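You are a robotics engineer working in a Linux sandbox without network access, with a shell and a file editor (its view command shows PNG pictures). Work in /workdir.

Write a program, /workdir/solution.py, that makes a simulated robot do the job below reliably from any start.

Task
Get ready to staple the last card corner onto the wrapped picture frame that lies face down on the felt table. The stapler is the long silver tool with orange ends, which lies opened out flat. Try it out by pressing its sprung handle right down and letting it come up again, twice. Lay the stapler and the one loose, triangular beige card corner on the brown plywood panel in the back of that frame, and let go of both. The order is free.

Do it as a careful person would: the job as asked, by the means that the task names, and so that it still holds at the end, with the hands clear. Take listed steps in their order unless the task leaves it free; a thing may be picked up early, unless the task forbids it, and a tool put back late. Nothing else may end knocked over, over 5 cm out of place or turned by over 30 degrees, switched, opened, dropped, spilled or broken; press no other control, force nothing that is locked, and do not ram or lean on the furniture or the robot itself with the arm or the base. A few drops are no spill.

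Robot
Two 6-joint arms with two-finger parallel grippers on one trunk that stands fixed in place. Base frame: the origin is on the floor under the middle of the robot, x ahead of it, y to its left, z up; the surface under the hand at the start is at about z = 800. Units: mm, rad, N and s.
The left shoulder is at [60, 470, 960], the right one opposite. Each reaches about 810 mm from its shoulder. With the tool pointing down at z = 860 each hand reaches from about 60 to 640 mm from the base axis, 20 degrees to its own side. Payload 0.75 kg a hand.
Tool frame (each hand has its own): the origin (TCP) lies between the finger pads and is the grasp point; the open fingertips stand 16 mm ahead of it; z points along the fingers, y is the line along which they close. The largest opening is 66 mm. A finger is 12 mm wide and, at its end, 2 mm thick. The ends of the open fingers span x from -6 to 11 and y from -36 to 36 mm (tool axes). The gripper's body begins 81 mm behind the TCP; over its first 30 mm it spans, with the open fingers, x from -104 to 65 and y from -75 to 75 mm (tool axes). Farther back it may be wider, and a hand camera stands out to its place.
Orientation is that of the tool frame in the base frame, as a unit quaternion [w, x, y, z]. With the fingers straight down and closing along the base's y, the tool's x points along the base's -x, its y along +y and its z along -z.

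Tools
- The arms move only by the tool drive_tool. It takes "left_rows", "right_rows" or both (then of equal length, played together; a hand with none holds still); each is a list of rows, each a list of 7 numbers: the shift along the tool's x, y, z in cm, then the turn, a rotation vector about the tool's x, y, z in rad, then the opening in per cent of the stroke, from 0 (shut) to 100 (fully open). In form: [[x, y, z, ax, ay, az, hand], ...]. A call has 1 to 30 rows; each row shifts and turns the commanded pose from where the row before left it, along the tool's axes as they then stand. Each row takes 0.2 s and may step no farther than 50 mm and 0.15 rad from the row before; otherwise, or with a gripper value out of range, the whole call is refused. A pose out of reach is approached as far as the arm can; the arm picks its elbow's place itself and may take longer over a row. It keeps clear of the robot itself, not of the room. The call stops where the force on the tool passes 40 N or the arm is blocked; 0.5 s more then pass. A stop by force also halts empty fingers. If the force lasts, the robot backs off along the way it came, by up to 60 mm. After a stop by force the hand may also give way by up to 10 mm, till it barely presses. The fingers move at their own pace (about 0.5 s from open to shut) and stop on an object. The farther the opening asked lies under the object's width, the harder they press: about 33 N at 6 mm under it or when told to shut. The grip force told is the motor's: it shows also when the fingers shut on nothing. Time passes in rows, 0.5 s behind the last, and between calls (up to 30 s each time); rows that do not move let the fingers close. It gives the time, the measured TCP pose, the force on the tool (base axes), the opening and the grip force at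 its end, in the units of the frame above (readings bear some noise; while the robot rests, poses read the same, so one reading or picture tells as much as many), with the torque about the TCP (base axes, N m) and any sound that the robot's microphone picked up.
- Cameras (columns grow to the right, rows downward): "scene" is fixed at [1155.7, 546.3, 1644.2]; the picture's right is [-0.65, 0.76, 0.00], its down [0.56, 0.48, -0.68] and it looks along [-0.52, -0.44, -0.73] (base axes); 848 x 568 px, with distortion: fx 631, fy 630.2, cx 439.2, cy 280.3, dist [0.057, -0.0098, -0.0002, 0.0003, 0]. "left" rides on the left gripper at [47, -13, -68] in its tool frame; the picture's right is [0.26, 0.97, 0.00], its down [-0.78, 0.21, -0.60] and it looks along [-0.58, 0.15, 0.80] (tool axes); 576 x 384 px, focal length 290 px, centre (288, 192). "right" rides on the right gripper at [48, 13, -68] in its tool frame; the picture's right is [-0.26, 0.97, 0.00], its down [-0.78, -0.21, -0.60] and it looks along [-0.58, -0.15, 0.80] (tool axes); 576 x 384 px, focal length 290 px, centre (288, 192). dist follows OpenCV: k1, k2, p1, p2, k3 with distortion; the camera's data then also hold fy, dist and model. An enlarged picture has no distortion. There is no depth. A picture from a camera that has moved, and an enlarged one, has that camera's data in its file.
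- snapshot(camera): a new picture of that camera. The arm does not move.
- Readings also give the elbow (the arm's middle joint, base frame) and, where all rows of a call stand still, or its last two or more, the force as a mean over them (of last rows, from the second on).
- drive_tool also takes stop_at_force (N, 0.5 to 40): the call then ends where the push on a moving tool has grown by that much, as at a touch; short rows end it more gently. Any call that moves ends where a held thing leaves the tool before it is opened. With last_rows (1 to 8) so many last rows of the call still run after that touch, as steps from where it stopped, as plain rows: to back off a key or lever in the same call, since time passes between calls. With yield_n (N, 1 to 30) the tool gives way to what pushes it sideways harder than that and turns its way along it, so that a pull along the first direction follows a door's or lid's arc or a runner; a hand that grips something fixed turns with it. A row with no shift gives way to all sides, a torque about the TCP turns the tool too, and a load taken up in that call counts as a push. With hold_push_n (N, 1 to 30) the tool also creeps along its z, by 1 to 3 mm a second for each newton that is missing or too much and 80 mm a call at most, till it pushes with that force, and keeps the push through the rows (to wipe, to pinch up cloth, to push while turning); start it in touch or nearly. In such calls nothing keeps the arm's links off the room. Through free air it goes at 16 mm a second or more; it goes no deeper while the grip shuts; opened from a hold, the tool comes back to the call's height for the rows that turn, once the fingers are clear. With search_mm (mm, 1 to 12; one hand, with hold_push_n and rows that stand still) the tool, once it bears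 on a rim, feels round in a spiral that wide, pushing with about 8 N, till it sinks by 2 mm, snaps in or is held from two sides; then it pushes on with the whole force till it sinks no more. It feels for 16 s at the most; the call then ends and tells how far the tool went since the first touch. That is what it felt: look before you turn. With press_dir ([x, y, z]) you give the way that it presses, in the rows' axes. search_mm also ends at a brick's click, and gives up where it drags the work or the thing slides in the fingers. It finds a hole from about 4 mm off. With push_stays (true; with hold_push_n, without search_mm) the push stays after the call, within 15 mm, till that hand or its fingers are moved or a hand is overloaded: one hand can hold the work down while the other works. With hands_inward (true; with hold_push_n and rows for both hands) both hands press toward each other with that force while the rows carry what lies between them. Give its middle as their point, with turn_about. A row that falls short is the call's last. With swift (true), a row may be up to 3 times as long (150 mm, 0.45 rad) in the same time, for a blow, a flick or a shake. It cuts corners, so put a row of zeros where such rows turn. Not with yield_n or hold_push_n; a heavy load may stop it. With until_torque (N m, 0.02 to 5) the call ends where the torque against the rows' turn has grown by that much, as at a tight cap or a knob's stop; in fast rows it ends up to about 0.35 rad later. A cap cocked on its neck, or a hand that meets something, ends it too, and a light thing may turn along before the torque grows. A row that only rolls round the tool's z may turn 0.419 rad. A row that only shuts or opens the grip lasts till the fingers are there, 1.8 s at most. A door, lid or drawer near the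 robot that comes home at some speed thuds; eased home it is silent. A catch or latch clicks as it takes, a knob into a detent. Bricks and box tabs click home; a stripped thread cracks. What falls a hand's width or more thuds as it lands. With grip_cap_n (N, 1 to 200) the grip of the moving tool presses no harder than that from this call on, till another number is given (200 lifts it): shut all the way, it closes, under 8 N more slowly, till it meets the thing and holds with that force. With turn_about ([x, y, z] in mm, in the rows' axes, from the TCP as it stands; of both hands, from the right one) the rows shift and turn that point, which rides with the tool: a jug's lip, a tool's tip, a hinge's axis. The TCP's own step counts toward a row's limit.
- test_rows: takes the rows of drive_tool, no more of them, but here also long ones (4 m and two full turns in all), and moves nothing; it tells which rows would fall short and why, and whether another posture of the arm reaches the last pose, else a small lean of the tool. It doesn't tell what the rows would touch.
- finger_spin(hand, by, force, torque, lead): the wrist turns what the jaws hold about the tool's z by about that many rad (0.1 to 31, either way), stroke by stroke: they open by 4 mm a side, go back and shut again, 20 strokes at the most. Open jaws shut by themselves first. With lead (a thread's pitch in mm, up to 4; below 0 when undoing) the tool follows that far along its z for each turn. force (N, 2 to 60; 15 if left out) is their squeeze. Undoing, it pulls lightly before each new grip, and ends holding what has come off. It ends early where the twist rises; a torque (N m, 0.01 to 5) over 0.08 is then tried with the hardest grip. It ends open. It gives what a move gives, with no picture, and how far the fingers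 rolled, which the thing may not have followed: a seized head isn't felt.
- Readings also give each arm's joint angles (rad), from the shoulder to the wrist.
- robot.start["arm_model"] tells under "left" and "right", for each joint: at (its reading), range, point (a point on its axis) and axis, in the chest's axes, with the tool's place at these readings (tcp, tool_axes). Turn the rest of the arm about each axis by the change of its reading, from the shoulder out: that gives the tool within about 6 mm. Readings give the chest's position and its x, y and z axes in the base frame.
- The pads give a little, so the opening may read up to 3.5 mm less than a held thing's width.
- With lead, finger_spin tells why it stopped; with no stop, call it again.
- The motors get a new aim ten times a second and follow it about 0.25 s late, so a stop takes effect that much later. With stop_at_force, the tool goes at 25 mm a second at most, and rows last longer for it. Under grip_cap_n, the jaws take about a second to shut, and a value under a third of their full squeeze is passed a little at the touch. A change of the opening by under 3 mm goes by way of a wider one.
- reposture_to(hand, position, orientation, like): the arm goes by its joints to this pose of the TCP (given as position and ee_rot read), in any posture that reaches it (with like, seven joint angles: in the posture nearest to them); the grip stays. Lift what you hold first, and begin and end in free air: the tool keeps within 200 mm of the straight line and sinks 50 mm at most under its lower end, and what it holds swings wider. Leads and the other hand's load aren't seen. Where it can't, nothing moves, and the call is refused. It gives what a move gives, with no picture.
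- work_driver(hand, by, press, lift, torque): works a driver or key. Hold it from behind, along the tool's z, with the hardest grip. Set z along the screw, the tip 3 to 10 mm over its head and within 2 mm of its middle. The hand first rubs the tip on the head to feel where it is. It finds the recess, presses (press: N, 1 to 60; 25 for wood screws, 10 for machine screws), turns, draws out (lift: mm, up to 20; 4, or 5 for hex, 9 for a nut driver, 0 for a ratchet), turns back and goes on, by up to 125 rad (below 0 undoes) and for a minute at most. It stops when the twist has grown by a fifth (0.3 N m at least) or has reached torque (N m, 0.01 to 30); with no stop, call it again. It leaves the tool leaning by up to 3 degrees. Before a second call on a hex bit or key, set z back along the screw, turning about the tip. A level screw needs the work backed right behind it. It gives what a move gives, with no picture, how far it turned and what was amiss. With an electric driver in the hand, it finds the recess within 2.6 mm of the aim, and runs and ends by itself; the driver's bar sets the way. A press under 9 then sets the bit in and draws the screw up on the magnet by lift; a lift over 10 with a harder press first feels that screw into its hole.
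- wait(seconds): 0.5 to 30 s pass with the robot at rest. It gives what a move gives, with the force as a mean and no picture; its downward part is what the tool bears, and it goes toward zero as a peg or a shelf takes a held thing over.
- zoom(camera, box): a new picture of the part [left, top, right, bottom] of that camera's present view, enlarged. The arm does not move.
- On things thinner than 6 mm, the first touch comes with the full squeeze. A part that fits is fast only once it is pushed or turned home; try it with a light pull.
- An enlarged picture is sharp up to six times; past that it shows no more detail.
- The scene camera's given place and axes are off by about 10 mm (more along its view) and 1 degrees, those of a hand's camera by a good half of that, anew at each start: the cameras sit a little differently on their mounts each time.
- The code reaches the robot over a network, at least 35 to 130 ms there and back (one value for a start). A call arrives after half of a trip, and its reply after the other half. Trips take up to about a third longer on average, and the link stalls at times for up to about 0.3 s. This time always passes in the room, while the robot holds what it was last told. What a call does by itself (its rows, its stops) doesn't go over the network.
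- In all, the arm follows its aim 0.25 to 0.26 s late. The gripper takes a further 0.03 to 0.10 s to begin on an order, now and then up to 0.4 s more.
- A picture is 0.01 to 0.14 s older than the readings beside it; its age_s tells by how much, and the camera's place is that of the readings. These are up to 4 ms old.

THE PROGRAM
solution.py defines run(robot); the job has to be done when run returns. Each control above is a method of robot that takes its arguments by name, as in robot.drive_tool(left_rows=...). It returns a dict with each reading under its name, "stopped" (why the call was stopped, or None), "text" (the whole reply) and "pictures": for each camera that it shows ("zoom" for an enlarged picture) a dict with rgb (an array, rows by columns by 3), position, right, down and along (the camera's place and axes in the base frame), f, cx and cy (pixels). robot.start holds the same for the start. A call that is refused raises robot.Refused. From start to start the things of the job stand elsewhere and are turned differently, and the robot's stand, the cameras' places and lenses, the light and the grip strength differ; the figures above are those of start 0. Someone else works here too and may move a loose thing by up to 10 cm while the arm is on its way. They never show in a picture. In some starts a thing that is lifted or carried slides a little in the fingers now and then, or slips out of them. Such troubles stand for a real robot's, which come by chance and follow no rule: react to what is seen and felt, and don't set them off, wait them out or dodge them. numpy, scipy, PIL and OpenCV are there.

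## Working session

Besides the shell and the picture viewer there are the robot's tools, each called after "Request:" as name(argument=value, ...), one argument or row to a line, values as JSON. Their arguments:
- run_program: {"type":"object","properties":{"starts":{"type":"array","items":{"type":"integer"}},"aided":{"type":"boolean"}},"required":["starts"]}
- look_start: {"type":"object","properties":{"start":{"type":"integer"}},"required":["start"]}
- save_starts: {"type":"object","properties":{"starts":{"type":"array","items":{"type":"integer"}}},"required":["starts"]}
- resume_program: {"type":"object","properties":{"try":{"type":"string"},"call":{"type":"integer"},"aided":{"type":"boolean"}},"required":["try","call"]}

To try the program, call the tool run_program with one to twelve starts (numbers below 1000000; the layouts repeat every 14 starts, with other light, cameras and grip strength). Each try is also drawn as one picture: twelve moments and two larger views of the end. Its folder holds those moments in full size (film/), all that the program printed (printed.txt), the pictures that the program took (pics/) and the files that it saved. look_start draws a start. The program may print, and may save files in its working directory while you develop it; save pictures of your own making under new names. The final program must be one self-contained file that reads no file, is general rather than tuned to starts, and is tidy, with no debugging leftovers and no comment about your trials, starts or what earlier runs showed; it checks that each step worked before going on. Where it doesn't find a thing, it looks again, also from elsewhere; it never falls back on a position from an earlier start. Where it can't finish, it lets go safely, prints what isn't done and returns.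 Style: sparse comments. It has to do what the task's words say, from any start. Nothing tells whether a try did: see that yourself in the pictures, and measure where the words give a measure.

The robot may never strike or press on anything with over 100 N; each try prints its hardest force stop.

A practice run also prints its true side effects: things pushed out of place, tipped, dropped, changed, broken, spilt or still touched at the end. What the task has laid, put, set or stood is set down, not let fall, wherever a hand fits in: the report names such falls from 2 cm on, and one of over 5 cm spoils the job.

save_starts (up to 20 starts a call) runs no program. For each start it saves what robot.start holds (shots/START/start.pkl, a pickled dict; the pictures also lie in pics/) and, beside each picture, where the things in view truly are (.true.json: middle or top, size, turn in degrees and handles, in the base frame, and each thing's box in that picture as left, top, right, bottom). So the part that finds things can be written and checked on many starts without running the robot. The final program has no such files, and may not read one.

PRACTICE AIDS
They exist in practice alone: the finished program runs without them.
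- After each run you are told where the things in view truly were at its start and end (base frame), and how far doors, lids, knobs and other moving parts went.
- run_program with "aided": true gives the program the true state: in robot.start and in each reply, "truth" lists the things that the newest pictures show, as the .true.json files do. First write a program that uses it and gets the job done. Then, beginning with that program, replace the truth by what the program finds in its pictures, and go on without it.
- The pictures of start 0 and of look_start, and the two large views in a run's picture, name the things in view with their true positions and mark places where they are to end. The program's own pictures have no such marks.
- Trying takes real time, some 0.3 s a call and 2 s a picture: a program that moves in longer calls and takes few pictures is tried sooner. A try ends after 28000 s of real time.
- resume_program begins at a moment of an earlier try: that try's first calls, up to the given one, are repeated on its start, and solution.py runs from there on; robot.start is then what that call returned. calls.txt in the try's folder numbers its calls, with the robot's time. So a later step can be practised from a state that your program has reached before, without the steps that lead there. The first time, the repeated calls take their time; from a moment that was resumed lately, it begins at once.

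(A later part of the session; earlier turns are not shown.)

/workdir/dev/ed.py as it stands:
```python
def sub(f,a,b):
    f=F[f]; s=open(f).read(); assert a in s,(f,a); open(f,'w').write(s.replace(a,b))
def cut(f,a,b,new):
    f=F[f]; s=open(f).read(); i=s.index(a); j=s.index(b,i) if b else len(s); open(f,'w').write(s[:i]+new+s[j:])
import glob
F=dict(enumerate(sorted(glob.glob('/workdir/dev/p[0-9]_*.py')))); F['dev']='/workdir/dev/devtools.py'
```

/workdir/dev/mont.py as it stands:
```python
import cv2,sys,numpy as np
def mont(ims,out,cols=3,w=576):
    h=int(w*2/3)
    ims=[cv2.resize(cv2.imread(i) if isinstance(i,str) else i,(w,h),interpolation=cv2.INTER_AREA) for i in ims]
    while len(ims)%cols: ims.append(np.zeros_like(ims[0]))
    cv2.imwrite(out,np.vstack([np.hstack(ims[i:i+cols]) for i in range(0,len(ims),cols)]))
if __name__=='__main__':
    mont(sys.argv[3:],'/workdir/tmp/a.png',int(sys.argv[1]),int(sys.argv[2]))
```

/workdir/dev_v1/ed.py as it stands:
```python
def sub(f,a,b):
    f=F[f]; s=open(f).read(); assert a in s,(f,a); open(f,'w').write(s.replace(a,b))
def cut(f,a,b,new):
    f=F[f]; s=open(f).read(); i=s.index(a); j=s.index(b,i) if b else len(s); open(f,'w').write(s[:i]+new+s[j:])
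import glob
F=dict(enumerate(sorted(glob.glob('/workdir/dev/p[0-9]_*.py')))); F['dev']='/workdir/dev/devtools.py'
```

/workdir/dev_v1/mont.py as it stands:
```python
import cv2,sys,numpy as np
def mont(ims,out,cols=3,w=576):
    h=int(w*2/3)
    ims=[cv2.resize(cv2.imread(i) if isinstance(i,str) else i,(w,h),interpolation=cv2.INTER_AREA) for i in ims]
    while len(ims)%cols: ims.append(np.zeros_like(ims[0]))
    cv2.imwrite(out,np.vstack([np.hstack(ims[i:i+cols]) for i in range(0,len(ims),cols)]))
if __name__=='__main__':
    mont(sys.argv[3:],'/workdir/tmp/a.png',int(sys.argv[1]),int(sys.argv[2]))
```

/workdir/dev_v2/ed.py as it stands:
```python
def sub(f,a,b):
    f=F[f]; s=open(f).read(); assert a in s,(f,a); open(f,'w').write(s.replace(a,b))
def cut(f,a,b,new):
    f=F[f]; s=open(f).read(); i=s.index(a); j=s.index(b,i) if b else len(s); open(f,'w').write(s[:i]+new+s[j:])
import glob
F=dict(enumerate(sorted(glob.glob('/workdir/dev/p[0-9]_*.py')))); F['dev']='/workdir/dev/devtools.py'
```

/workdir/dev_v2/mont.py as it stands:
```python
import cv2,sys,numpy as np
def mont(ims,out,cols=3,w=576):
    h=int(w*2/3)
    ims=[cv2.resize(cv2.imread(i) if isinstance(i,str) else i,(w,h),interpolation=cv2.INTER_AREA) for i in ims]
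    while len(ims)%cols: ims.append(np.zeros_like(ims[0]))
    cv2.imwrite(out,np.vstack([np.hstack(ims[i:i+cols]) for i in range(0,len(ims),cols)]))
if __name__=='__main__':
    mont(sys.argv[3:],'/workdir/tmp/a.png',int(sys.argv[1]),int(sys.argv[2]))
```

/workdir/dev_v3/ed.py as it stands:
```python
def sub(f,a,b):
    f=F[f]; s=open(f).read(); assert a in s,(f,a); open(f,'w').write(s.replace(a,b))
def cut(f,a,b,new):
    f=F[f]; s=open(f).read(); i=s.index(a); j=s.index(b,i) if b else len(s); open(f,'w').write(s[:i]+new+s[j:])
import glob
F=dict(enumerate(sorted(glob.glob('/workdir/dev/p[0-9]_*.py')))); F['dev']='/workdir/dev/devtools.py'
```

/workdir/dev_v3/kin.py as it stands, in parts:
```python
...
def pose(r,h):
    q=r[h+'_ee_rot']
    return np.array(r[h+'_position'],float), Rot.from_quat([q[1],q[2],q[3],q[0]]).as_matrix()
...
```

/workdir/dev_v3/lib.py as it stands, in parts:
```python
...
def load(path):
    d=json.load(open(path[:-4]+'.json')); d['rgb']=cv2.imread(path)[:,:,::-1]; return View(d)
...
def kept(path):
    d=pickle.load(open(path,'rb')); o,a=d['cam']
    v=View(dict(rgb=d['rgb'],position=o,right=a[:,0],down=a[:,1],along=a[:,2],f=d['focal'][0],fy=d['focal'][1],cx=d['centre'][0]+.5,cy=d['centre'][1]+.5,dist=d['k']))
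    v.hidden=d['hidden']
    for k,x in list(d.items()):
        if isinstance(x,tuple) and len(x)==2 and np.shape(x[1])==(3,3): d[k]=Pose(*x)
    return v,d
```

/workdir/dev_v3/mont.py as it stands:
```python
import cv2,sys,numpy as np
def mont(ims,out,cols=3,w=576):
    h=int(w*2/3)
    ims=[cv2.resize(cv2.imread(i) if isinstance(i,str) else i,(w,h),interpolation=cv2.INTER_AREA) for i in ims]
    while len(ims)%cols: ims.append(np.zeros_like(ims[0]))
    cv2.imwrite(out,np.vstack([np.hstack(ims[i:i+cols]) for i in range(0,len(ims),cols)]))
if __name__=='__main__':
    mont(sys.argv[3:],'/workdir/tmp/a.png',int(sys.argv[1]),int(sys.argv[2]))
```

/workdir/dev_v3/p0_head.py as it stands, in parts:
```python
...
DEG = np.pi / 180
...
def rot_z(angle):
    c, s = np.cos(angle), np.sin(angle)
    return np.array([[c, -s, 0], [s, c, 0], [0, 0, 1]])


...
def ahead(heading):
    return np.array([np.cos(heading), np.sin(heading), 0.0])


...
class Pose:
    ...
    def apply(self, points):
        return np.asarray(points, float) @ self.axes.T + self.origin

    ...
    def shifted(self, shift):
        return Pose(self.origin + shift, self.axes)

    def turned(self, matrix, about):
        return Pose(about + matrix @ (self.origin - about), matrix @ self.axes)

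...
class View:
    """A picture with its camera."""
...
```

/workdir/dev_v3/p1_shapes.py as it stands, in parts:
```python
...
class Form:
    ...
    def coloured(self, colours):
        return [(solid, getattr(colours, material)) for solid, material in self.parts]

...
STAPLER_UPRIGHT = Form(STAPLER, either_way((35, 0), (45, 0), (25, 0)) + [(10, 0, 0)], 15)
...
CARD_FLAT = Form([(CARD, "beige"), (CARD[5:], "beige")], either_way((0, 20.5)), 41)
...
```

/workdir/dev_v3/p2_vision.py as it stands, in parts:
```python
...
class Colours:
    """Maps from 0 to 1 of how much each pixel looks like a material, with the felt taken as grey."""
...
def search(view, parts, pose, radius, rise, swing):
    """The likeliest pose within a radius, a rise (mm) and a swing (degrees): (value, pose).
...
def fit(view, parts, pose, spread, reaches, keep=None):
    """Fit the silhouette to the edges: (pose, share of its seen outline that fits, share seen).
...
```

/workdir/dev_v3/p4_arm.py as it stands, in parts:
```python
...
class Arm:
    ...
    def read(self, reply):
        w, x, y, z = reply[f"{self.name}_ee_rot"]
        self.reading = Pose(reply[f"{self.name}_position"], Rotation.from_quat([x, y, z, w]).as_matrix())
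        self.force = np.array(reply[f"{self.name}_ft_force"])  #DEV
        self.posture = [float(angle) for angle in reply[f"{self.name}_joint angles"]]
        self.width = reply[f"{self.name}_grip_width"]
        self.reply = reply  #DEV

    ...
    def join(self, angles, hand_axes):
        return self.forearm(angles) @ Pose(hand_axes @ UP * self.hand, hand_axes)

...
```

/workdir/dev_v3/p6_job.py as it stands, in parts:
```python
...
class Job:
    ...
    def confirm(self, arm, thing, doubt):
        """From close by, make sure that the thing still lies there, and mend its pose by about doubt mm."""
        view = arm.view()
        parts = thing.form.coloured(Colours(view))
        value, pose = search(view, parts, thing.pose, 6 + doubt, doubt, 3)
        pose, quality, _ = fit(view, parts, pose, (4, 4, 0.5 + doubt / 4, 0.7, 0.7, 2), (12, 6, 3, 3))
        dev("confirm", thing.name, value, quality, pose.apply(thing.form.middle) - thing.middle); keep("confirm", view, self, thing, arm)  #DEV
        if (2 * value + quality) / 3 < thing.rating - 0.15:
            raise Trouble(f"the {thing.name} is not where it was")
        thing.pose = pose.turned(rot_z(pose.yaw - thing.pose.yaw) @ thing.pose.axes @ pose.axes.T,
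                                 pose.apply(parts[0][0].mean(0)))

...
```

Request:
run_program(
  starts=[2001,2002,2003,2004,2005,2006,2007,2008,2009,2010,2011,2012],
)

```text
start 2001: the program ran to its end; ended at 150 s after 79 calls; force stops 0; side effects: none; picture: runs/027_start2001/film.png
truly, at the start (base frame, mm): stapler handle middle [347.0, 115.0, 822.0], turned to -0.0 degrees (shut 0.0, open 8.0); stapler middle [365.0, 114.0, 805.0], turned 176.0 degrees; frame back top [860.0, 285.0, 821.0], turned -73.0 degrees; card corner middle [402.0, 40.0, 813.0], turned 53.0 degrees; stapler base middle [460.0, 107.0, 802.0], turned to 0.0 degrees (shut 170.0, open 0.0); cardboard strip middle [549.0, -165.0, 801.0], turned -90.0 degrees; screwdriver middle [579.0, 136.0, 812.0], turned 3.0 degrees; screwdriver shaft middle [578.0, 191.0, 811.0], turned 3.0 degrees; picture hanger middle [580.0, -299.0, 807.0], turned 30.0 degrees; hanging cord middle [522.0, -367.0, 802.0]; cardboard strip middle [720.0, -93.0, 801.0], turned -90.0 degrees; picture hanger middle [591.0, -357.0, 807.0], turned -15.0 degrees
truly, at the end (base frame, mm): stapler handle middle [709.0, 338.0, 843.0], turned to -0.0 degrees (shut 0.0, open 8.0); stapler middle [726.0, 344.0, 826.0], turned -163.0 degrees; frame back top [860.0, 285.0, 821.0], turned -73.0 degrees; card corner middle [742.0, 274.0, 835.0], turned 15.0 degrees; hanging cord middle [522.0, -367.0, 802.0]; wood screw middle [596.0, -448.0, 806.0], turned 25.0 degrees; wood screw middle [602.0, -427.0, 806.0], turned -50.0 degrees; screw tin middle [608.0, -442.0, 807.0], turned -90.0 degrees; picture hanger middle [591.0, -357.0, 807.0], turned -15.0 degrees; wood screw middle [613.0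, -430.0, 806.0], turned 102.0 degrees; wood screw middle [620.0, -460.0, 806.0], turned -179.0 degrees; picture hanger middle [580.0, -299.0, 807.0], turned 30.0 degrees; screwdriver shaft middle [578.0, 191.0, 811.0], turned 3.0 degrees; cardboard strip middle [549.0, -165.0, 801.0], turned -90.0 degrees
truly, parts that move: stapler handle turns from 0 (shut) to 8 (open) degrees: -0 at the start, -0 to 8 on the way, -0 at the end; stapler base turns from 170 (shut) to 0 (open) degrees: 0 at the start, 0 to 0.6 on the way, -0 at the end

start 2002: the program ran to its end; ended at 204 s after 106 calls; force stops 0; side effects: none; picture: runs/027_start2002/film.png
truly, at the start (base frame, mm): stapler handle middle [402.0, -29.0, 822.0], turned to -0.0 degrees (shut 0.0, open 8.0); stapler middle [420.0, -23.0, 805.0], turned -163.0 degrees; frame back top [860.0, 285.0, 821.0], turned -73.0 degrees; card corner middle [358.0, 145.0, 813.0], turned 39.0 degrees; screwdriver shaft middle [578.0, 190.0, 811.0], turned 3.0 degrees; screwdriver middle [579.0, 136.0, 812.0], turned 3.0 degrees; stapler base middle [511.0, 4.0, 802.0], turned to 0.0 degrees (shut 170.0, open 0.0); cardboard strip middle [549.0, -165.0, 801.0], turned -90.0 degrees
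truly, at the end (base frame, mm): stapler handle middle [710.0, 338.0, 843.0], turned to -0.0 degrees (shut 0.0, open 8.0); stapler middle [728.0, 344.0, 826.0], turned -163.0 degrees; frame back top [860.0, 285.0, 821.0], turned -73.0 degrees; card corner middle [734.0, 277.0, 835.0], turned 22.0 degrees; hanging cord middle [522.0, -367.0, 802.0]; wood screw middle [596.0, -448.0, 806.0], turned 25.0 degrees; screw tin middle [608.0, -442.0, 807.0], turned -90.0 degrees; picture hanger middle [591.0, -357.0, 807.0], turned -15.0 degrees; picture hanger middle [580.0, -299.0, 807.0], turned 30.0 degrees; screwdriver shaft middle [578.0, 190.0, 811.0], turned 3.0 degrees; cardboard strip middle [549.0, -165.0, 801.0], turned -90.0 degrees
truly, parts that move: stapler handle turns from 0 (shut) to 8 (open) degrees: -0 at the start, -0 to 8 on the way, -0 at the end; stapler base turns from 170 (shut) to 0 (open) degrees: 0 at the start, 0 to 0.2 on the way, -0 at the end

start 2003: the program ran to its end; ended at 176 s after 98 calls; force stops 0; side effects: none; picture: runs/027_start2003/film.png
truly, at the start (base frame, mm): stapler handle middle [374.0, 139.0, 822.0], turned to -0.0 degrees (shut 0.0, open 8.0); stapler middle [391.0, 148.0, 805.0], turned -154.0 degrees; frame back top [860.0, 285.0, 821.0], turned -73.0 degrees; card corner middle [327.0, -37.0, 813.0], turned 121.0 degrees; stapler base middle [477.0, 190.0, 802.0], turned to 0.0 degrees (shut 170.0, open 0.0); screwdriver shaft middle [578.0, 191.0, 811.0], turned 3.0 degrees; cardboard strip middle [549.0, -165.0, 801.0], turned -90.0 degrees; screwdriver middle [579.0, 136.0, 812.0], turned 3.0 degrees
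truly, at the end (base frame, mm): stapler handle middle [710.0, 341.0, 843.0], turned to -0.0 degrees (shut 0.0, open 8.0); stapler middle [728.0, 347.0, 826.0], turned -162.0 degrees; frame back top [860.0, 285.0, 821.0], turned -73.0 degrees; card corner middle [739.0, 262.0, 835.0], turned -152.0 degrees; hanging cord middle [522.0, -367.0, 802.0]; wood screw middle [596.0, -448.0, 806.0], turned 25.0 degrees; wood screw middle [602.0, -427.0, 806.0], turned -50.0 degrees; screw tin middle [608.0, -442.0, 807.0], turned -90.0 degrees; picture hanger middle [591.0, -357.0, 807.0], turned -15.0 degrees; wood screw middle [613.0, -430.0, 806.0], turned 102.0 degrees; picture hanger middle [580.0, -299.0, 807.0], turned 30.0 degrees; screwdriver shaft middle [578.0, 191.0, 811.0], turned 3.0 degrees; cardboard strip middle [549.0, -165.0, 801.0], turned -90.0 degrees
truly, parts that move: stapler handle turns from 0 (shut) to 8 (open) degrees: -0 at the start, -0 to 8 on the way, -0 at the end; stapler base turns from 170 (shut) to 0 (open) degrees: 0 at the start, 0 to 0.6 on the way, -0 at the end

start 2004: the program ran to its end; ended at 275 s after 129 calls; force stops 0; side effects: none; picture: runs/027_start2004/film.png
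truly, at the start (base frame, mm): stapler handle middle [446.0, 52.0, 822.0], turned to -0.0 degrees (shut 0.0, open 8.0); stapler middle [447.0, 71.0, 805.0], turned -93.0 degrees; frame back top [860.0, 285.0, 821.0], turned -73.0 degrees; card corner middle [380.0, 96.0, 813.0], turned 172.0 degrees; cardboard strip middle [549.0, -165.0, 801.0], turned -90.0 degrees; stapler base middle [452.0, 166.0, 802.0], turned to 0.0 degrees (shut 170.0, open 0.0); picture hanger middle [580.0, -299.0, 807.0], turned 30.0 degrees; screwdriver middle [579.0, 136.0, 812.0], turned 3.0 degrees; hanging cord middle [522.0, -367.0, 802.0]; screwdriver shaft middle [578.0, 191.0, 811.0], turned 3.0 degrees; picture hanger middle [591.0, -357.0, 807.0], turned -15.0 degrees; cardboard strip middle [720.0, -93.0, 801.0], turned -90.0 degrees
truly, at the end (base frame, mm): stapler handle middle [711.0, 334.0, 843.0], turned to -0.0 degrees (shut 0.0, open 8.0); stapler middle [729.0, 339.0, 826.0], turned -163.0 degrees; frame back top [860.0, 285.0, 821.0], turned -73.0 degrees; card corner middle [732.0, 270.0, 835.0], turned 17.0 degrees; hanging cord middle [522.0, -367.0, 802.0]; wood screw middle [596.0, -448.0, 806.0], turned 25.0 degrees; wood screw middle [602.0, -427.0, 806.0], turned -50.0 degrees; screw tin middle [608.0, -442.0, 807.0], turned -90.0 degrees; picture hanger middle [591.0, -357.0, 807.0], turned -15.0 degrees; wood screw middle [613.0, -430.0, 806.0], turned 102.0 degrees; picture hanger middle [580.0, -299.0, 807.0], turned 30.0 degrees; screwdriver shaft middle [578.0, 191.0, 811.0], turned 3.0 degrees; cardboard strip middle [549.0, -165.0, 801.0], turned -90.0 degrees
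truly, parts that move: stapler handle turns from 0 (shut) to 8 (open) degrees: -0 at the start, -0 to 8 on the way, -0 at the end; stapler base turns from 170 (shut) to 0 (open) degrees: 0 at the start, 0 to 0.3 on the way, -0 at the end
Looking again, since the fingers missed the stapler.

start 2005: the program ran to its end; ended at 185 s after 95 calls; force stops 0; side effects: none; picture: runs/027_start2005/film.png
truly, at the start (base frame, mm): stapler handle middle [408.0, 93.0, 822.0], turned to -0.0 degrees (shut 0.0, open 8.0); stapler middle [422.0, 80.0, 805.0], turned 137.0 degrees; frame back top [860.0, 285.0, 821.0], turned -73.0 degrees; card corner middle [312.0, 29.0, 813.0], turned 170.0 degrees; stapler base middle [491.0, 14.0, 802.0], turned to 0.0 degrees (shut 170.0, open 0.0); screwdriver shaft middle [578.0, 191.0, 811.0], turned 3.0 degrees; cardboard strip middle [549.0, -165.0, 801.0], turned -90.0 degrees; screwdriver middle [579.0, 136.0, 812.0], turned 3.0 degrees; picture hanger middle [580.0, -299.0, 807.0], turned 30.0 degrees; cardboard strip middle [720.0, -93.0, 801.0], turned -90.0 degrees; hanging cord middle [522.0, -367.0, 802.0]
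truly, at the end (base frame, mm): stapler handle middle [720.0, 332.0, 843.0], turned to -0.0 degrees (shut 0.0, open 8.0); stapler middle [738.0, 336.0, 826.0], turned -168.0 degrees; frame back top [860.0, 285.0, 821.0], turned -73.0 degrees; card corner middle [744.0, 265.0, 835.0], turned 22.0 degrees; hanging cord middle [522.0, -367.0, 802.0]; wood screw middle [596.0, -448.0, 806.0], turned 25.0 degrees; wood screw middle [602.0, -427.0, 806.0], turned -50.0 degrees; screw tin middle [608.0, -442.0, 807.0], turned -90.0 degrees; picture hanger middle [591.0, -357.0, 807.0], turned -15.0 degrees; wood screw middle [613.0, -430.0, 806.0], turned 102.0 degrees; wood screw middle [620.0, -460.0, 806.0], turned -179.0 degrees; picture hanger middle [580.0, -299.0, 807.0], turned 30.0 degrees; screwdriver shaft middle [578.0, 191.0, 811.0], turned 3.0 degrees; cardboard strip middle [549.0, -165.0, 801.0], turned -90.0 degrees
truly, parts that move: stapler handle turns from 0 (shut) to 8 (open) degrees: -0 at the start, -0 to 8 on the way, -0 at the end; stapler base turns from 170 (shut) to 0 (open) degrees: 0 at the start, 0 to 0.3 on the way, -0 at the end

start 2006: the program ran to its end; ended at 180 s after 97 calls; force stops 0; side effects: none; picture: runs/027_start2006/film.png
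truly, at the start (base frame, mm): stapler handle middle [401.0, -45.0, 822.0], turned to -0.0 degrees (shut 0.0, open 8.0); stapler middle [419.0, -41.0, 805.0], turned -168.0 degrees; frame back top [860.0, 285.0, 821.0], turned -73.0 degrees; card corner middle [267.0, -26.0, 813.0], turned -177.0 degrees; stapler base middle [512.0, -22.0, 802.0], turned to 0.0 degrees (shut 170.0, open 0.0); cardboard strip middle [549.0, -165.0, 801.0], turned -90.0 degrees; screwdriver middle [579.0, 136.0, 812.0], turned 3.0 degrees; screwdriver shaft middle [578.0, 191.0, 811.0], turned 3.0 degrees; picture hanger middle [580.0, -299.0, 807.0], turned 30.0 degrees; hanging cord middle [522.0, -367.0, 802.0]; cardboard strip middle [720.0, -93.0, 801.0], turned -90.0 degrees
truly, at the end (base frame, mm): stapler handle middle [711.0, 338.0, 843.0], turned to -0.0 degrees (shut 0.0, open 8.0); stapler middle [729.0, 344.0, 826.0], turned -163.0 degrees; frame back top [860.0, 285.0, 821.0], turned -73.0 degrees; card corner middle [735.0, 256.0, 835.0], turned -144.0 degrees; hanging cord middle [522.0, -367.0, 802.0]; wood screw middle [596.0, -448.0, 806.0], turned 25.0 degrees; wood screw middle [602.0, -427.0, 806.0], turned -50.0 degrees; screw tin middle [608.0, -442.0, 807.0], turned -90.0 degrees; picture hanger middle [591.0, -357.0, 807.0], turned -15.0 degrees; wood screw middle [613.0, -430.0, 806.0], turned 102.0 degrees; picture hanger middle [580.0, -299.0, 807.0], turned 30.0 degrees; screwdriver shaft middle [578.0, 191.0, 811.0], turned 3.0 degrees; cardboard strip middle [549.0, -165.0, 801.0], turned -90.0 degrees
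truly, parts that move: stapler handle turns from 0 (shut) to 8 (open) degrees: -0 at the start, -0 to 8 on the way, -0 at the end; stapler base turns from 170 (shut) to 0 (open) degrees: 0 at the start, 0 to 0.4 on the way, -0 at the end

start 2007: the program ran to its end; ended at 201 s after 98 calls; force stops 0; side effects: none; picture: runs/027_start2007/film.png
truly, at the start (base frame, mm): stapler handle middle [382.0, 24.0, 822.0], turned to -0.0 degrees (shut 0.0, open 8.0); stapler middle [382.0, 43.0, 805.0], turned -92.0 degrees; frame back top [860.0, 335.0, 821.0], turned -73.0 degrees; card corner middle [297.0, 186.0, 813.0], turned -44.0 degrees; stapler base middle [386.0, 139.0, 802.0], turned to 0.0 degrees (shut 170.0, open 0.0); screwdriver shaft middle [578.0, 241.0, 811.0], turned 3.0 degrees; screwdriver middle [579.0, 186.0, 812.0], turned 3.0 degrees; cardboard strip middle [549.0, -115.0, 801.0], turned -90.0 degrees
truly, at the end (base frame, mm): stapler handle middle [715.0, 382.0, 843.0], turned to -0.0 degrees (shut 0.0, open 8.0); stapler middle [733.0, 389.0, 826.0], turned -161.0 degrees; frame back top [860.0, 335.0, 821.0], turned -73.0 degrees; card corner middle [757.0, 298.0, 835.0], turned 13.0 degrees; hanging cord middle [522.0, -317.0, 802.0]; wood screw middle [602.0, -377.0, 806.0], turned -50.0 degrees; screw tin middle [608.0, -392.0, 807.0], turned -90.0 degrees; wood screw middle [613.0, -380.0, 806.0], turned 102.0 degrees; screwdriver shaft middle [578.0, 241.0, 811.0], turned 3.0 degrees; picture hanger middle [580.0, -249.0, 807.0], turned 30.0 degrees; screwdriver middle [579.0, 186.0, 812.0], turned 3.0 degrees
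truly, parts that move: stapler handle turns from 0 (shut) to 8 (open) degrees: -0 at the start, -0 to 8 on the way, -0 at the end; stapler base turns from 170 (shut) to 0 (open) degrees: 0 at the start, 0 to 0.3 on the way, -0 at the end

start 2008: the program ran to its end; ended at 225 s after 110 calls; force stops 0; side effects: none; picture: runs/027_start2008/film.png
truly, at the start (base frame, mm): stapler handle middle [503.0, -52.0, 822.0], turned to -0.0 degrees (shut 0.0, open 8.0); stapler middle [486.0, -44.0, 805.0], turned -26.0 degrees; frame back top [860.0, 285.0, 821.0], turned -73.0 degrees; card corner middle [269.0, 199.0, 813.0], turned 1.0 degrees; stapler base middle [400.0, -2.0, 802.0], turned to 0.0 degrees (shut 170.0, open 0.0); cardboard strip middle [549.0, -165.0, 801.0], turned -90.0 degrees; screwdriver shaft middle [578.0, 191.0, 811.0], turned 3.0 degrees; screwdriver middle [579.0, 136.0, 812.0], turned 3.0 degrees; picture hanger middle [580.0, -299.0, 807.0], turned 30.0 degrees; hanging cord middle [522.0, -367.0, 802.0]; cardboard strip middle [720.0, -93.0, 801.0], turned -90.0 degrees
truly, at the end (base frame, mm): stapler handle middle [715.0, 339.0, 843.0], turned to -0.0 degrees (shut 0.0, open 8.0); stapler middle [733.0, 344.0, 826.0], turned -163.0 degrees; frame back top [860.0, 285.0, 821.0], turned -73.0 degrees; card corner middle [744.0, 271.0, 835.0], turned 17.0 degrees; hanging cord middle [522.0, -367.0, 802.0]; wood screw middle [596.0, -448.0, 806.0], turned 25.0 degrees; wood screw middle [602.0, -427.0, 806.0], turned -50.0 degrees; screw tin middle [608.0, -442.0, 807.0], turned -90.0 degrees; picture hanger middle [591.0, -357.0, 807.0], turned -15.0 degrees; wood screw middle [613.0, -430.0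, 806.0], turned 102.0 degrees; picture hanger middle [580.0, -299.0, 807.0], turned 30.0 degrees; screwdriver shaft middle [578.0, 191.0, 811.0], turned 3.0 degrees; cardboard strip middle [549.0, -165.0, 801.0], turned -90.0 degrees
truly, parts that move: stapler handle turns from 0 (shut) to 8 (open) degrees: -0 at the start, -0 to 8 on the way, -0 at the end; stapler base turns from 170 (shut) to 0 (open) degrees: 0 at the start, 0 to 0.3 on the way, -0 at the end

start 2009: the program ran to its end; ended at 264 s after 130 calls; force stops 0; side effects: none; picture: runs/027_start2009/film.png
truly, at the start (base frame, mm): stapler handle middle [481.0, -29.0, 822.0], turned to -0.0 degrees (shut 0.0, open 8.0); stapler middle [465.0, -19.0, 805.0], turned -32.0 degrees; frame back top [860.0, 285.0, 821.0], turned -73.0 degrees; card corner middle [339.0, -34.0, 813.0], turned -44.0 degrees; stapler base middle [384.0, 32.0, 802.0], turned to 0.0 degrees (shut 170.0, open 0.0); cardboard strip middle [549.0, -165.0, 801.0], turned -90.0 degrees; screwdriver middle [579.0, 136.0, 812.0], turned 3.0 degrees; screwdriver shaft middle [578.0, 191.0, 811.0], turned 3.0 degrees; picture hanger middle [580.0, -299.0, 807.0], turned 30.0 degrees; hanging cord middle [522.0, -367.0, 802.0]; picture hanger middle [591.0, -357.0, 807.0], turned -15.0 degrees; cardboard strip middle [720.0, -93.0, 801.0], turned -90.0 degrees
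truly, at the end (base frame, mm): stapler handle middle [713.0, 333.0, 843.0], turned to -0.0 degrees (shut 0.0, open 8.0); stapler middle [730.0, 339.0, 826.0], turned -163.0 degrees; frame back top [860.0, 285.0, 821.0], turned -73.0 degrees; card corner middle [751.0, 277.0, 835.0], turned 14.0 degrees; hanging cord middle [522.0, -367.0, 802.0]; screw tin middle [608.0, -442.0, 807.0], turned -90.0 degrees; picture hanger middle [591.0, -357.0, 807.0], turned -15.0 degrees; wood screw middle [613.0, -430.0, 806.0], turned 102.0 degrees; picture hanger middle [580.0, -299.0, 807.0], turned 30.0 degrees; screwdriver shaft middle [578.0, 191.0, 811.0], turned 3.0 degrees; cardboard strip middle [549.0, -165.0, 801.0], turned -90.0 degrees
truly, parts that move: stapler handle turns from 0 (shut) to 8 (open) degrees: -0 at the start, -0 to 8 on the way, -0 at the end; stapler base turns from 170 (shut) to 0 (open) degrees: 0 at the start, 0 to 0.4 on the way, -0 at the end
Looking again, since the left arm's move was broken off (stopped in row 9 (left hand): the held thing left the tool; the commanded pose is now the measured one).
Looking again, since the left arm's move was broken off (stopped in row 9 (left hand): the held thing left the tool; the commanded pose is now the measured one).

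start 2010: the program ran to its end; ended at 237 s after 108 calls; force stops 0; side effects: none; picture: runs/027_start2010/film.png
truly, at the start (base frame, mm): stapler handle middle [436.0, 73.0, 822.0], turned to -0.0 degrees (shut 0.0, open 8.0); stapler middle [445.0, 90.0, 805.0], turned -117.0 degrees; frame back top [860.0, 285.0, 821.0], turned -73.0 degrees; card corner middle [353.0, -35.0, 813.0], turned -120.0 degrees; stapler base middle [487.0, 176.0, 802.0], turned to 0.0 degrees (shut 170.0, open 0.0); cardboard strip middle [549.0, -165.0, 801.0], turned -90.0 degrees; screwdriver shaft middle [578.0, 190.0, 811.0], turned 3.0 degrees; screwdriver middle [579.0, 136.0, 812.0], turned 3.0 degrees; picture hanger middle [580.0, -299.0, 807.0], turned 30.0 degrees; hanging cord middle [522.0, -367.0, 802.0]; picture hanger middle [591.0, -357.0, 807.0], turned -15.0 degrees; cardboard strip middle [720.0, -93.0, 801.0], turned -90.0 degrees
truly, at the end (base frame, mm): stapler handle middle [710.0, 337.0, 843.0], turned to -0.0 degrees (shut 0.0, open 8.0); stapler middle [728.0, 342.0, 826.0], turned -163.0 degrees; frame back top [860.0, 285.0, 821.0], turned -73.0 degrees; card corner middle [738.0, 260.0, 835.0], turned -147.0 degrees; hanging cord middle [522.0, -367.0, 802.0]; wood screw middle [596.0, -448.0, 806.0], turned 25.0 degrees; wood screw middle [602.0, -427.0, 806.0], turned -50.0 degrees; screw tin middle [608.0, -442.0, 807.0], turned -90.0 degrees; picture hanger middle [591.0, -357.0, 807.0], turned -15.0 degrees; wood screw middle [613.0, -430.0, 806.0], turned 102.0 degrees; picture hanger middle [580.0, -299.0, 807.0], turned 30.0 degrees; screwdriver shaft middle [578.0, 190.0, 811.0], turned 3.0 degrees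; cardboard strip middle [549.0, -165.0, 801.0], turned -90.0 degrees
truly, parts that move: stapler handle turns from 0 (shut) to 8 (open) degrees: -0 at the start, -0 to 8 on the way, -0 at the end; stapler base turns from 170 (shut) to 0 (open) degrees: 0 at the start, 0 to 0.3 on the way, -0 at the end
Looking again, since the fingers missed the stapler.

start 2011: the program ran to its end; ended at 157 s after 83 calls; force stops 0; side effects: none; picture: runs/027_start2011/film.png
truly, at the start (base frame, mm): stapler handle middle [454.0, 118.0, 822.0], turned to -0.0 degrees (shut 0.0, open 8.0); stapler middle [445.0, 102.0, 805.0], turned 61.0 degrees; frame back top [860.0, 285.0, 821.0], turned -73.0 degrees; card corner middle [320.0, 47.0, 813.0], turned 45.0 degrees; stapler base middle [398.0, 19.0, 802.0], turned to 0.0 degrees (shut 170.0, open 0.0); cardboard strip middle [549.0, -165.0, 801.0], turned -90.0 degrees; screwdriver shaft middle [578.0, 191.0, 811.0], turned 3.0 degrees; screwdriver middle [579.0, 136.0, 812.0], turned 3.0 degrees
truly, at the end (base frame, mm): stapler handle middle [716.0, 332.0, 843.0], turned to -0.0 degrees (shut 0.0, open 8.0); stapler middle [734.0, 338.0, 826.0], turned -163.0 degrees; frame back top [860.0, 285.0, 821.0], turned -73.0 degrees; card corner middle [736.0, 268.0, 835.0], turned 17.0 degrees; hanging cord middle [522.0, -367.0, 802.0]; wood screw middle [596.0, -448.0, 806.0], turned 25.0 degrees; wood screw middle [602.0, -427.0, 806.0], turned -50.0 degrees; screw tin middle [608.0, -442.0, 807.0], turned -90.0 degrees; picture hanger middle [591.0, -357.0, 807.0], turned -15.0 degrees; wood screw middle [613.0, -430.0, 806.0], turned 102.0 degrees; picture hanger middle [580.0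, -299.0, 807.0], turned 30.0 degrees; screwdriver shaft middle [578.0, 191.0, 811.0], turned 3.0 degrees; cardboard strip middle [549.0, -165.0, 801.0], turned -90.0 degrees
truly, parts that move: stapler handle turns from 0 (shut) to 8 (open) degrees: -0 at the start, -0 to 8 on the way, -0 at the end; stapler base turns from 170 (shut) to 0 (open) degrees: 0 at the start, 0 to 0.3 on the way, -0 at the end

start 2012: the program ran to its end; ended at 213 s after 103 calls; force stops 0; side effects: none; picture: runs/027_start2012/film.png
truly, at the start (base frame, mm): stapler handle middle [493.0, -6.0, 822.0], turned to -0.0 degrees (shut 0.0, open 8.0); stapler middle [484.0, 11.0, 805.0], turned -63.0 degrees; frame back top [860.0, 285.0, 821.0], turned -73.0 degrees; card corner middle [337.0, 63.0, 813.0], turned 115.0 degrees; stapler base middle [442.0, 97.0, 802.0], turned to 0.0 degrees (shut 170.0, open 0.0); screwdriver shaft middle [578.0, 191.0, 811.0], turned 3.0 degrees; screwdriver middle [579.0, 136.0, 812.0], turned 3.0 degrees; cardboard strip middle [549.0, -165.0, 801.0], turned -90.0 degrees
truly, at the end (base frame, mm): stapler handle middle [716.0, 338.0, 843.0], turned to -0.0 degrees (shut 0.0, open 8.0); stapler middle [734.0, 343.0, 826.0], turned -163.0 degrees; frame back top [860.0, 285.0, 821.0], turned -73.0 degrees; card corner middle [747.0, 255.0, 835.0], turned -148.0 degrees; hanging cord middle [522.0, -367.0, 802.0]; wood screw middle [602.0, -427.0, 806.0], turned -50.0 degrees; screw tin middle [608.0, -442.0, 807.0], turned -90.0 degrees; picture hanger middle [591.0, -357.0, 807.0], turned -15.0 degrees; wood screw middle [613.0, -430.0, 806.0], turned 102.0 degrees; picture hanger middle [580.0, -299.0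, 807.0], turned 30.0 degrees; screwdriver shaft middle [578.0, 191.0, 811.0], turned 3.0 degrees; cardboard strip middle [549.0, -165.0, 801.0], turned -90.0 degrees
truly, parts that move: stapler handle turns from 0 (shut) to 8 (open) degrees: -0 at the start, -0 to 8 on the way, -0 at the end; stapler base turns from 170 (shut) to 0 (open) degrees: 0 at the start, 0 to 0.5 on the way, -0 at the end
```

```bash
cd /workdir && for s in 2004 2010; do ls runs/027_start$s/pics/*left.png | xargs -n1 basename | head -24 | tr '\n' ' '; echo; awk '{printf "%s ", substr($4,1,1)}' runs/027_start$s/calls.txt | cut -c1-150; echo; done; python3 dev/mont.py 5 270 $(ls runs/027_start2004/pics/*left.png | sed -n '3,17p') $(ls runs/027_start2010/pics/*left.png | sed -n '3,17p')
```

```text
000_left.png 006_left.png 007_left.png 015_left.png 017_left.png 020_left.png 030_left.png 038_left.png 042_left.png 045_left.png 047_left.png 052_left.png 066_left.png 069_left.png 072_left.png 083_left.png 086_left.png 089_left.png 091_left.png 098_left.png 101_left.png 112_left.png 114_left.png 117_left.png 
r r s d s s r s z s z d s d s d s d d d d d d d s d d d d d d s d d s d s d s d d d s d d d d d d d d d s d s d s d d d d d d d d s d s d s d s d d d 

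000_left.png 006_left.png 007_left.png 015_left.png 018_left.png 020_left.png 027_left.png 035_left.png 038_left.png 041_left.png 043_left.png 048_left.png 062_left.png 065_left.png 068_left.png 078_left.png 081_left.png 084_left.png 086_left.png 091_left.png 095_left.png 106_left.png 108_left.png 111_left.png 
r r s d s s r s z s z d s d s d s d d d d d s d d d d d s d d s d s d s d d d s d d d d d d d d d s d s d s d d d d d d d s d s d s d s d d d s d d s 
xargs: basename: terminated by signal 13
xargs: basename: terminated by signal 13
```

View /workdir/tmp/a.png

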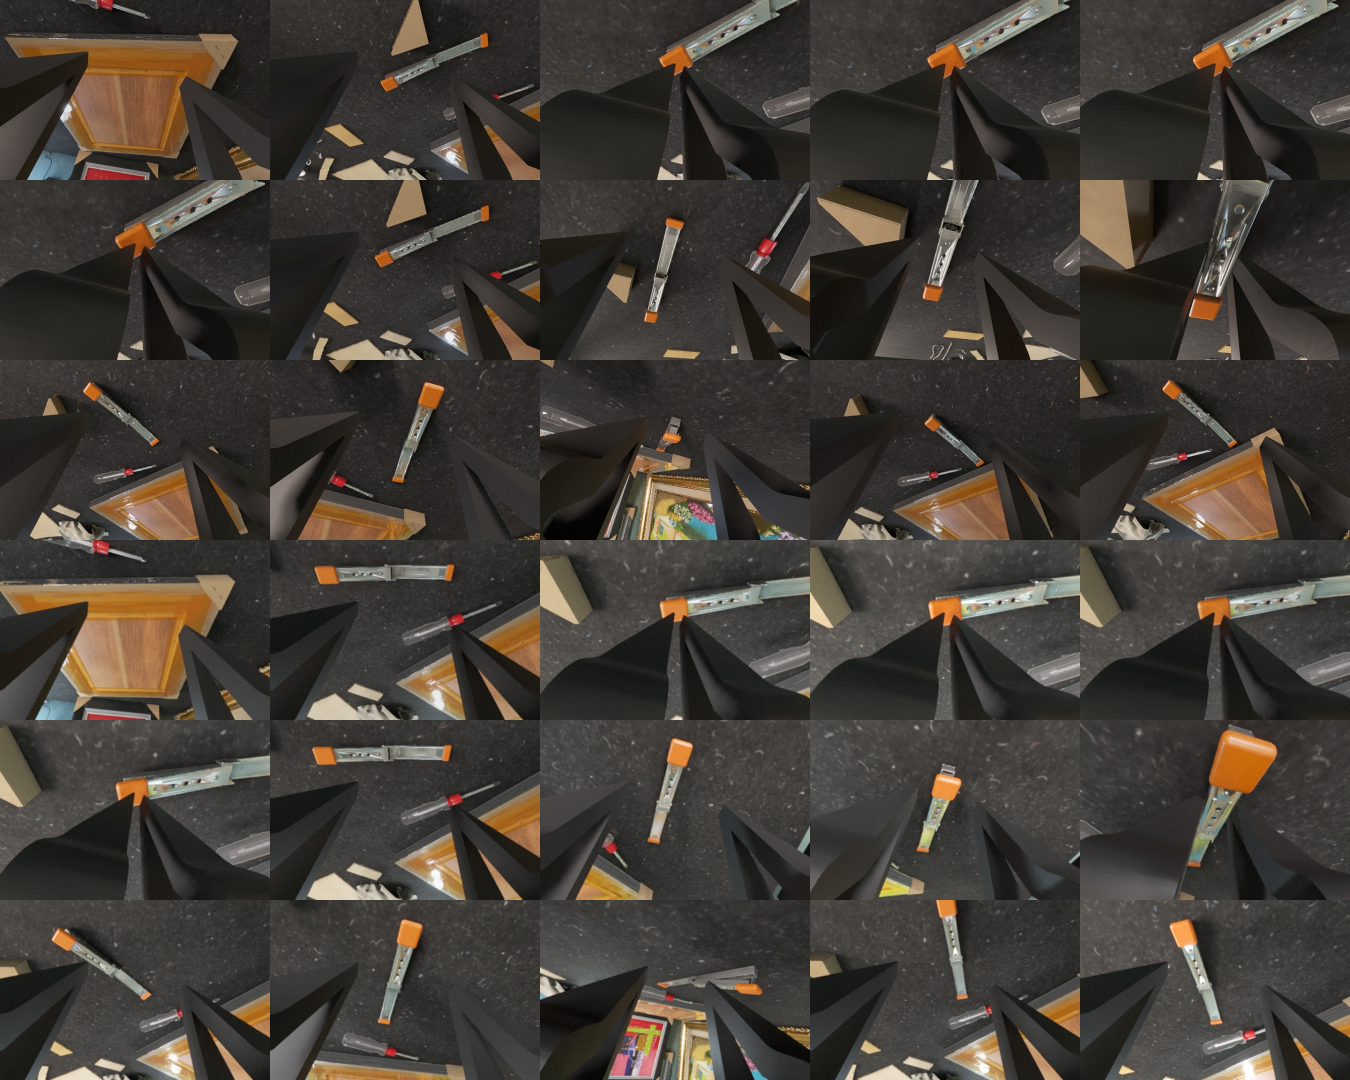

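```bash
cd /workdir && cat > tmp/t9.py <<'E'
exec(open('/workdir/dev/lib.py').read())
from multiprocessing import Pool
cv2.setNumThreads(1)
def rate(v,form,P,doubt):
    parts=form.coloured(Colours(v))
    value,p=search(v,parts,P,6+doubt,doubt,3)
    p,q,_=fit(v,parts,p,(4,4,.5+doubt/4,.7,.7,2),(12,6,3,3))
    per=[search(v,[pt],p,0,0,0)[0] for pt in parts]+[0,0]
    return [value,q,(2*value+q)/3,np.linalg.norm(p.apply(form.middle)-P.apply(form.middle)),*per[:4]]
FALSE=[cv2.imread(f)[:,:,::-1] for f in ('runs/027_start2004/pics/072_left.png','runs/027_start2010/pics/068_left.png')]
def one(f):
    v,d=kept(f); rng=np.random.default_rng(abs(hash(f))%9999)
    if d['true'] and d['true'][4]>8: return []
    form=STAPLER_UPRIGHT if d['thing']=='stapler' else CARD_FLAT
    phase='press' if d['width']<10 else 'low' if d['tool'].axes[2,2]>-.86 else 'steep'
    doubt=3 if phase=='press' else 9
    out=[(d['thing'],phase,'true',f,rate(v,form,d['pose'],doubt))]
    P=d['pose']; Q=P.turned(rot_z(rng.uniform(-40,40)*DEG),P.apply(form.middle)).shifted(rng.uniform(40,100)*ahead(rng.uniform(0,7)))
    out.append((d['thing'],phase,'false',f,rate(v,form,Q,doubt)))
    if phase=='low' and d['thing']=='stapler':
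        for k,im in enumerate(FALSE):
            o,a=v.pose.origin,v.pose.axes
            w=View(dict(rgb=im,position=o,right=a[:,0],down=a[:,1],along=a[:,2],f=v.focal[0],cx=v.centre[0]+.5,cy=v.centre[1]+.5)); w.hidden=v.hidden
            out.append((d['thing'],phase,'real%d'%k,f,rate(w,form,P,doubt)))
    return out
R=sum(Pool(2).map(one,sorted(glob.glob('runs/01[359]_*/v*confirm.pkl')+glob.glob('runs/02[0245]_*/v*confirm.pkl'))),[])
pickle.dump(R,open('tmp/conf.pkl','wb'))
for key in sorted({r[:3] for r in R}):
    A=np.array([r[4] for r in R if r[:3]==key])*[100,100,100,1,100,100,100,100]
    pc=[0,4,10,50] if key[2]=='true' else [50,90,97,100]
    print(key,len(A),*[n+str(np.percentile(A[:,i],pc if i!=3 or key[2]!='true' else [50,90,97,100]).round().astype(int)) for i,n in ((1,'q'),(2,'mix'),(3,'d'),(4,'p0'))])
E
timeout 570 python3 tmp/t9.py
```

```text
('card corner', 'low', 'false') 62 q[ 8 25 41 51] mix[ 7 25 37 52] d[13 20 24 25] p0[ 8 33 49 51]
('card corner', 'low', 'true') 62 q[74 74 74 94] mix[73 75 76 86] d[3 6 7 9] p0[64 74 81 96]
('card corner', 'steep', 'false') 16 q[ 0 16 25 27] mix[ 2 11 18 22] d[ 3 19 22 22] p0[ 3 19 28 29]
('card corner', 'steep', 'true') 16 q[78 78 79 98] mix[75 78 81 91] d[1 3 4 4] p0[ 60  66  83 100]
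('stapler', 'low', 'false') 75 q[12 26 29 33] mix[ 9 22 25 28] d[13 23 26 27] p0[ 1 27 66 75]
('stapler', 'low', 'real0') 75 q[31 33 34 42] mix[24 25 27 29] d[11 21 22 27] p0[ 1  3 62 65]
('stapler', 'low', 'real1') 75 q[24 28 29 29] mix[23 25 26 26] d[10 17 21 22] p0[ 2  3 27 28]
('stapler', 'low', 'true') 75 q[ 9 18 34 63] mix[ 8 18 32 55] d[ 3 11 19 23] p0[ 1  4 61 89]
('stapler', 'press', 'false') 236 q[ 5 20 28 48] mix[ 5 12 16 24] d[ 5 14 16 17] p0[ 1  5 11 56]
('stapler', 'press', 'true') 236 q[ 0  5 35 58] mix[ 1  5 33 43] d[ 1  5  7 17] p0[ 1  2 67 87]
('stapler', 'steep', 'false') 31 q[ 6 26 31 33] mix[ 4 14 22 23] d[10 23 28 29] p0[ 1  5 47 61]
('stapler', 'steep', 'true') 31 q[57 59 64 69] mix[44 47 47 51] d[2 6 8 8] p0[60 70 76 94]
```

```bash
cd /workdir && cat > tmp/t10.py <<'E'
import pickle,numpy as np
R=pickle.load(open('tmp/conf.pkl','rb'))
S=[r for r in R if r[0]=='stapler']
f=lambda r:' '.join('%d'%round(x*(1 if i==3 else 100)) for i,x in enumerate(r[4]))
for r in sorted((r for r in S if r[2]=='true' and (r[4][2]<.345 or r[4][4]<.55 or r[4][3]>9) and r[4][2]>.12),key=lambda r:r[4][2]): print(r[1],r[3][5:-12],f(r))
print()
for r in sorted((r for r in S if r[2]!='true' and r[4][4]>.35),key=lambda r:-r[4][2])[:8]: print(r[1],r[2],f(r))
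E
python3 tmp/t10.py
```

```text
press 015_start37/v004 11 29 17 17 1 0 31 16
low 013_start14/v021 19 18 18 23 3 66 11 5
low 013_start18/v021 19 18 18 15 1 71 6 4
low 024_start120/v014 19 22 20 10 3 46 14 20
press 015_start42/v007 27 28 28 4 56 3 23 23
press 024_start129/v010 21 45 29 4 85 0 0 -2
press 015_start42/v004 33 22 29 3 61 19 27 13
press 024_start129/v009 20 52 30 7 74 0 0 3
low 013_start11/v010 29 34 31 3 68 8 30 17
low 024_start123/v010 29 34 31 3 68 10 26 18
press 015_start42/v006 30 36 32 1 60 -1 30 24
press 015_start43/v009 23 50 32 4 87 0 0 -1
low 015_start37/v013 34 31 33 2 68 11 26 20
press 022_start116/v007 32 36 33 1 76 10 30 19
press 015_start43/v010 22 56 33 4 86 0 0 -2
press 013_start14/v006 35 30 33 1 70 25 29 18
press 022_start116/v005 32 35 33 1 65 16 29 5
press 013_start14/v004 34 31 33 6 75 26 29 18
press 015_start42/v005 36 28 33 1 75 15 28 18
press 022_start116/v006 31 39 34 1 70 26 30 8
press 022_start109/v007 27 48 34 2 41 0 21 23
press 024_start130/v005 34 34 34 0 70 29 25 13
low 019_start53/v010 33 36 34 2 65 9 24 30
press 022_start116/v004 34 34 34 1 71 8 25 15
press 024_start129/v012 20 63 34 1 73 0 0 6
low 015_start34/v005 35 72 47 12 98 0 17 36
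low 022_start111/v010 52 58 54 15 84 80 31 28
low 022_start111/v014 52 61 55 14 81 74 29 30
low 024_start125/v010 53 59 55 12 78 90 29 17

low real0 23 26 24 9 62 0 3 19
low false 22 27 23 10 66 0 8 19
low real0 22 26 23 21 60 0 4 17
low false 20 26 22 21 75 1 10 1
low false 19 25 21 19 65 1 8 12
low real0 19 25 21 8 57 0 3 7
low real0 19 23 20 21 65 0 9 9
low real0 18 22 20 21 64 0 3 20
```

```bash
cd /workdir && cat > tmp/e.py <<'E'
exec(open('/workdir/dev/ed.py').read())
sub(6,'''        if (2 * value + quality) / 3 < thing.rating - 0.15:
''','''        main_part = search(view, parts[:1], pose, 3, 0, 0)[0]
        if (2 * value + quality) / 3 < thing.rating - 0.13 or main_part < 0.3:
''')
E
python3 tmp/e.py; sed -i "s/search(v,\[pt\],p,0,0,0)/search(v,[pt],p,3,0,0)/; s/runs\/01\[359\]_/runs\/01[3-9]_/; s/runs\/02\[0245\]_/runs\/02[02456]_/; /d\['true'\]\[4\]>8/d" tmp/t9.py; timeout 570 python3 tmp/t9.py >/dev/null; cat > tmp/t10.py <<'E'
import pickle,numpy as np,collections
R=pickle.load(open('tmp/conf.pkl','rb'))
rt={'stapler':.38,'card corner':.58}
old=lambda r:r[4][2]>rt[r[0]]-.15
new=lambda r:r[4][2]>rt[r[0]]-.13 and r[4][4]>.3
f=lambda r:' '.join('%d'%round(x*(1 if i==3 else 100)) for i,x in enumerate(r[4]))
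for k in sorted({(r[0],r[2]) for r in R}):
    S=[r for r in R if (r[0],r[2])==k]; print(k,len(S),'accepted old',sum(map(old,S)),'new',sum(map(new,S)))
for r in R:
    if r[2]=='true' and old(r) and not new(r): print(r[1],r[3][5:],f(r))
print(sorted(round(r[4][4],2).item() for r in R if r[2]=='true' and new(r))[:8],sorted(round(r[4][2],2).item() for r in R if r[2]=='true' and new(r))[:8])
E
python3 tmp/t10.py
```

```text
('card corner', 'false') 119 accepted old 1 new 0
('card corner', 'true') 119 accepted old 119 new 119
('stapler', 'false') 473 accepted old 22 new 7
('stapler', 'real0') 120 accepted old 80 new 5
('stapler', 'real1') 120 accepted old 63 new 0
('stapler', 'true') 473 accepted old 445 new 445
[0.43, 0.56, 0.57, 0.57, 0.57, 0.58, 0.59, 0.6] [0.28, 0.29, 0.29, 0.29, 0.3, 0.31, 0.31, 0.32]
```

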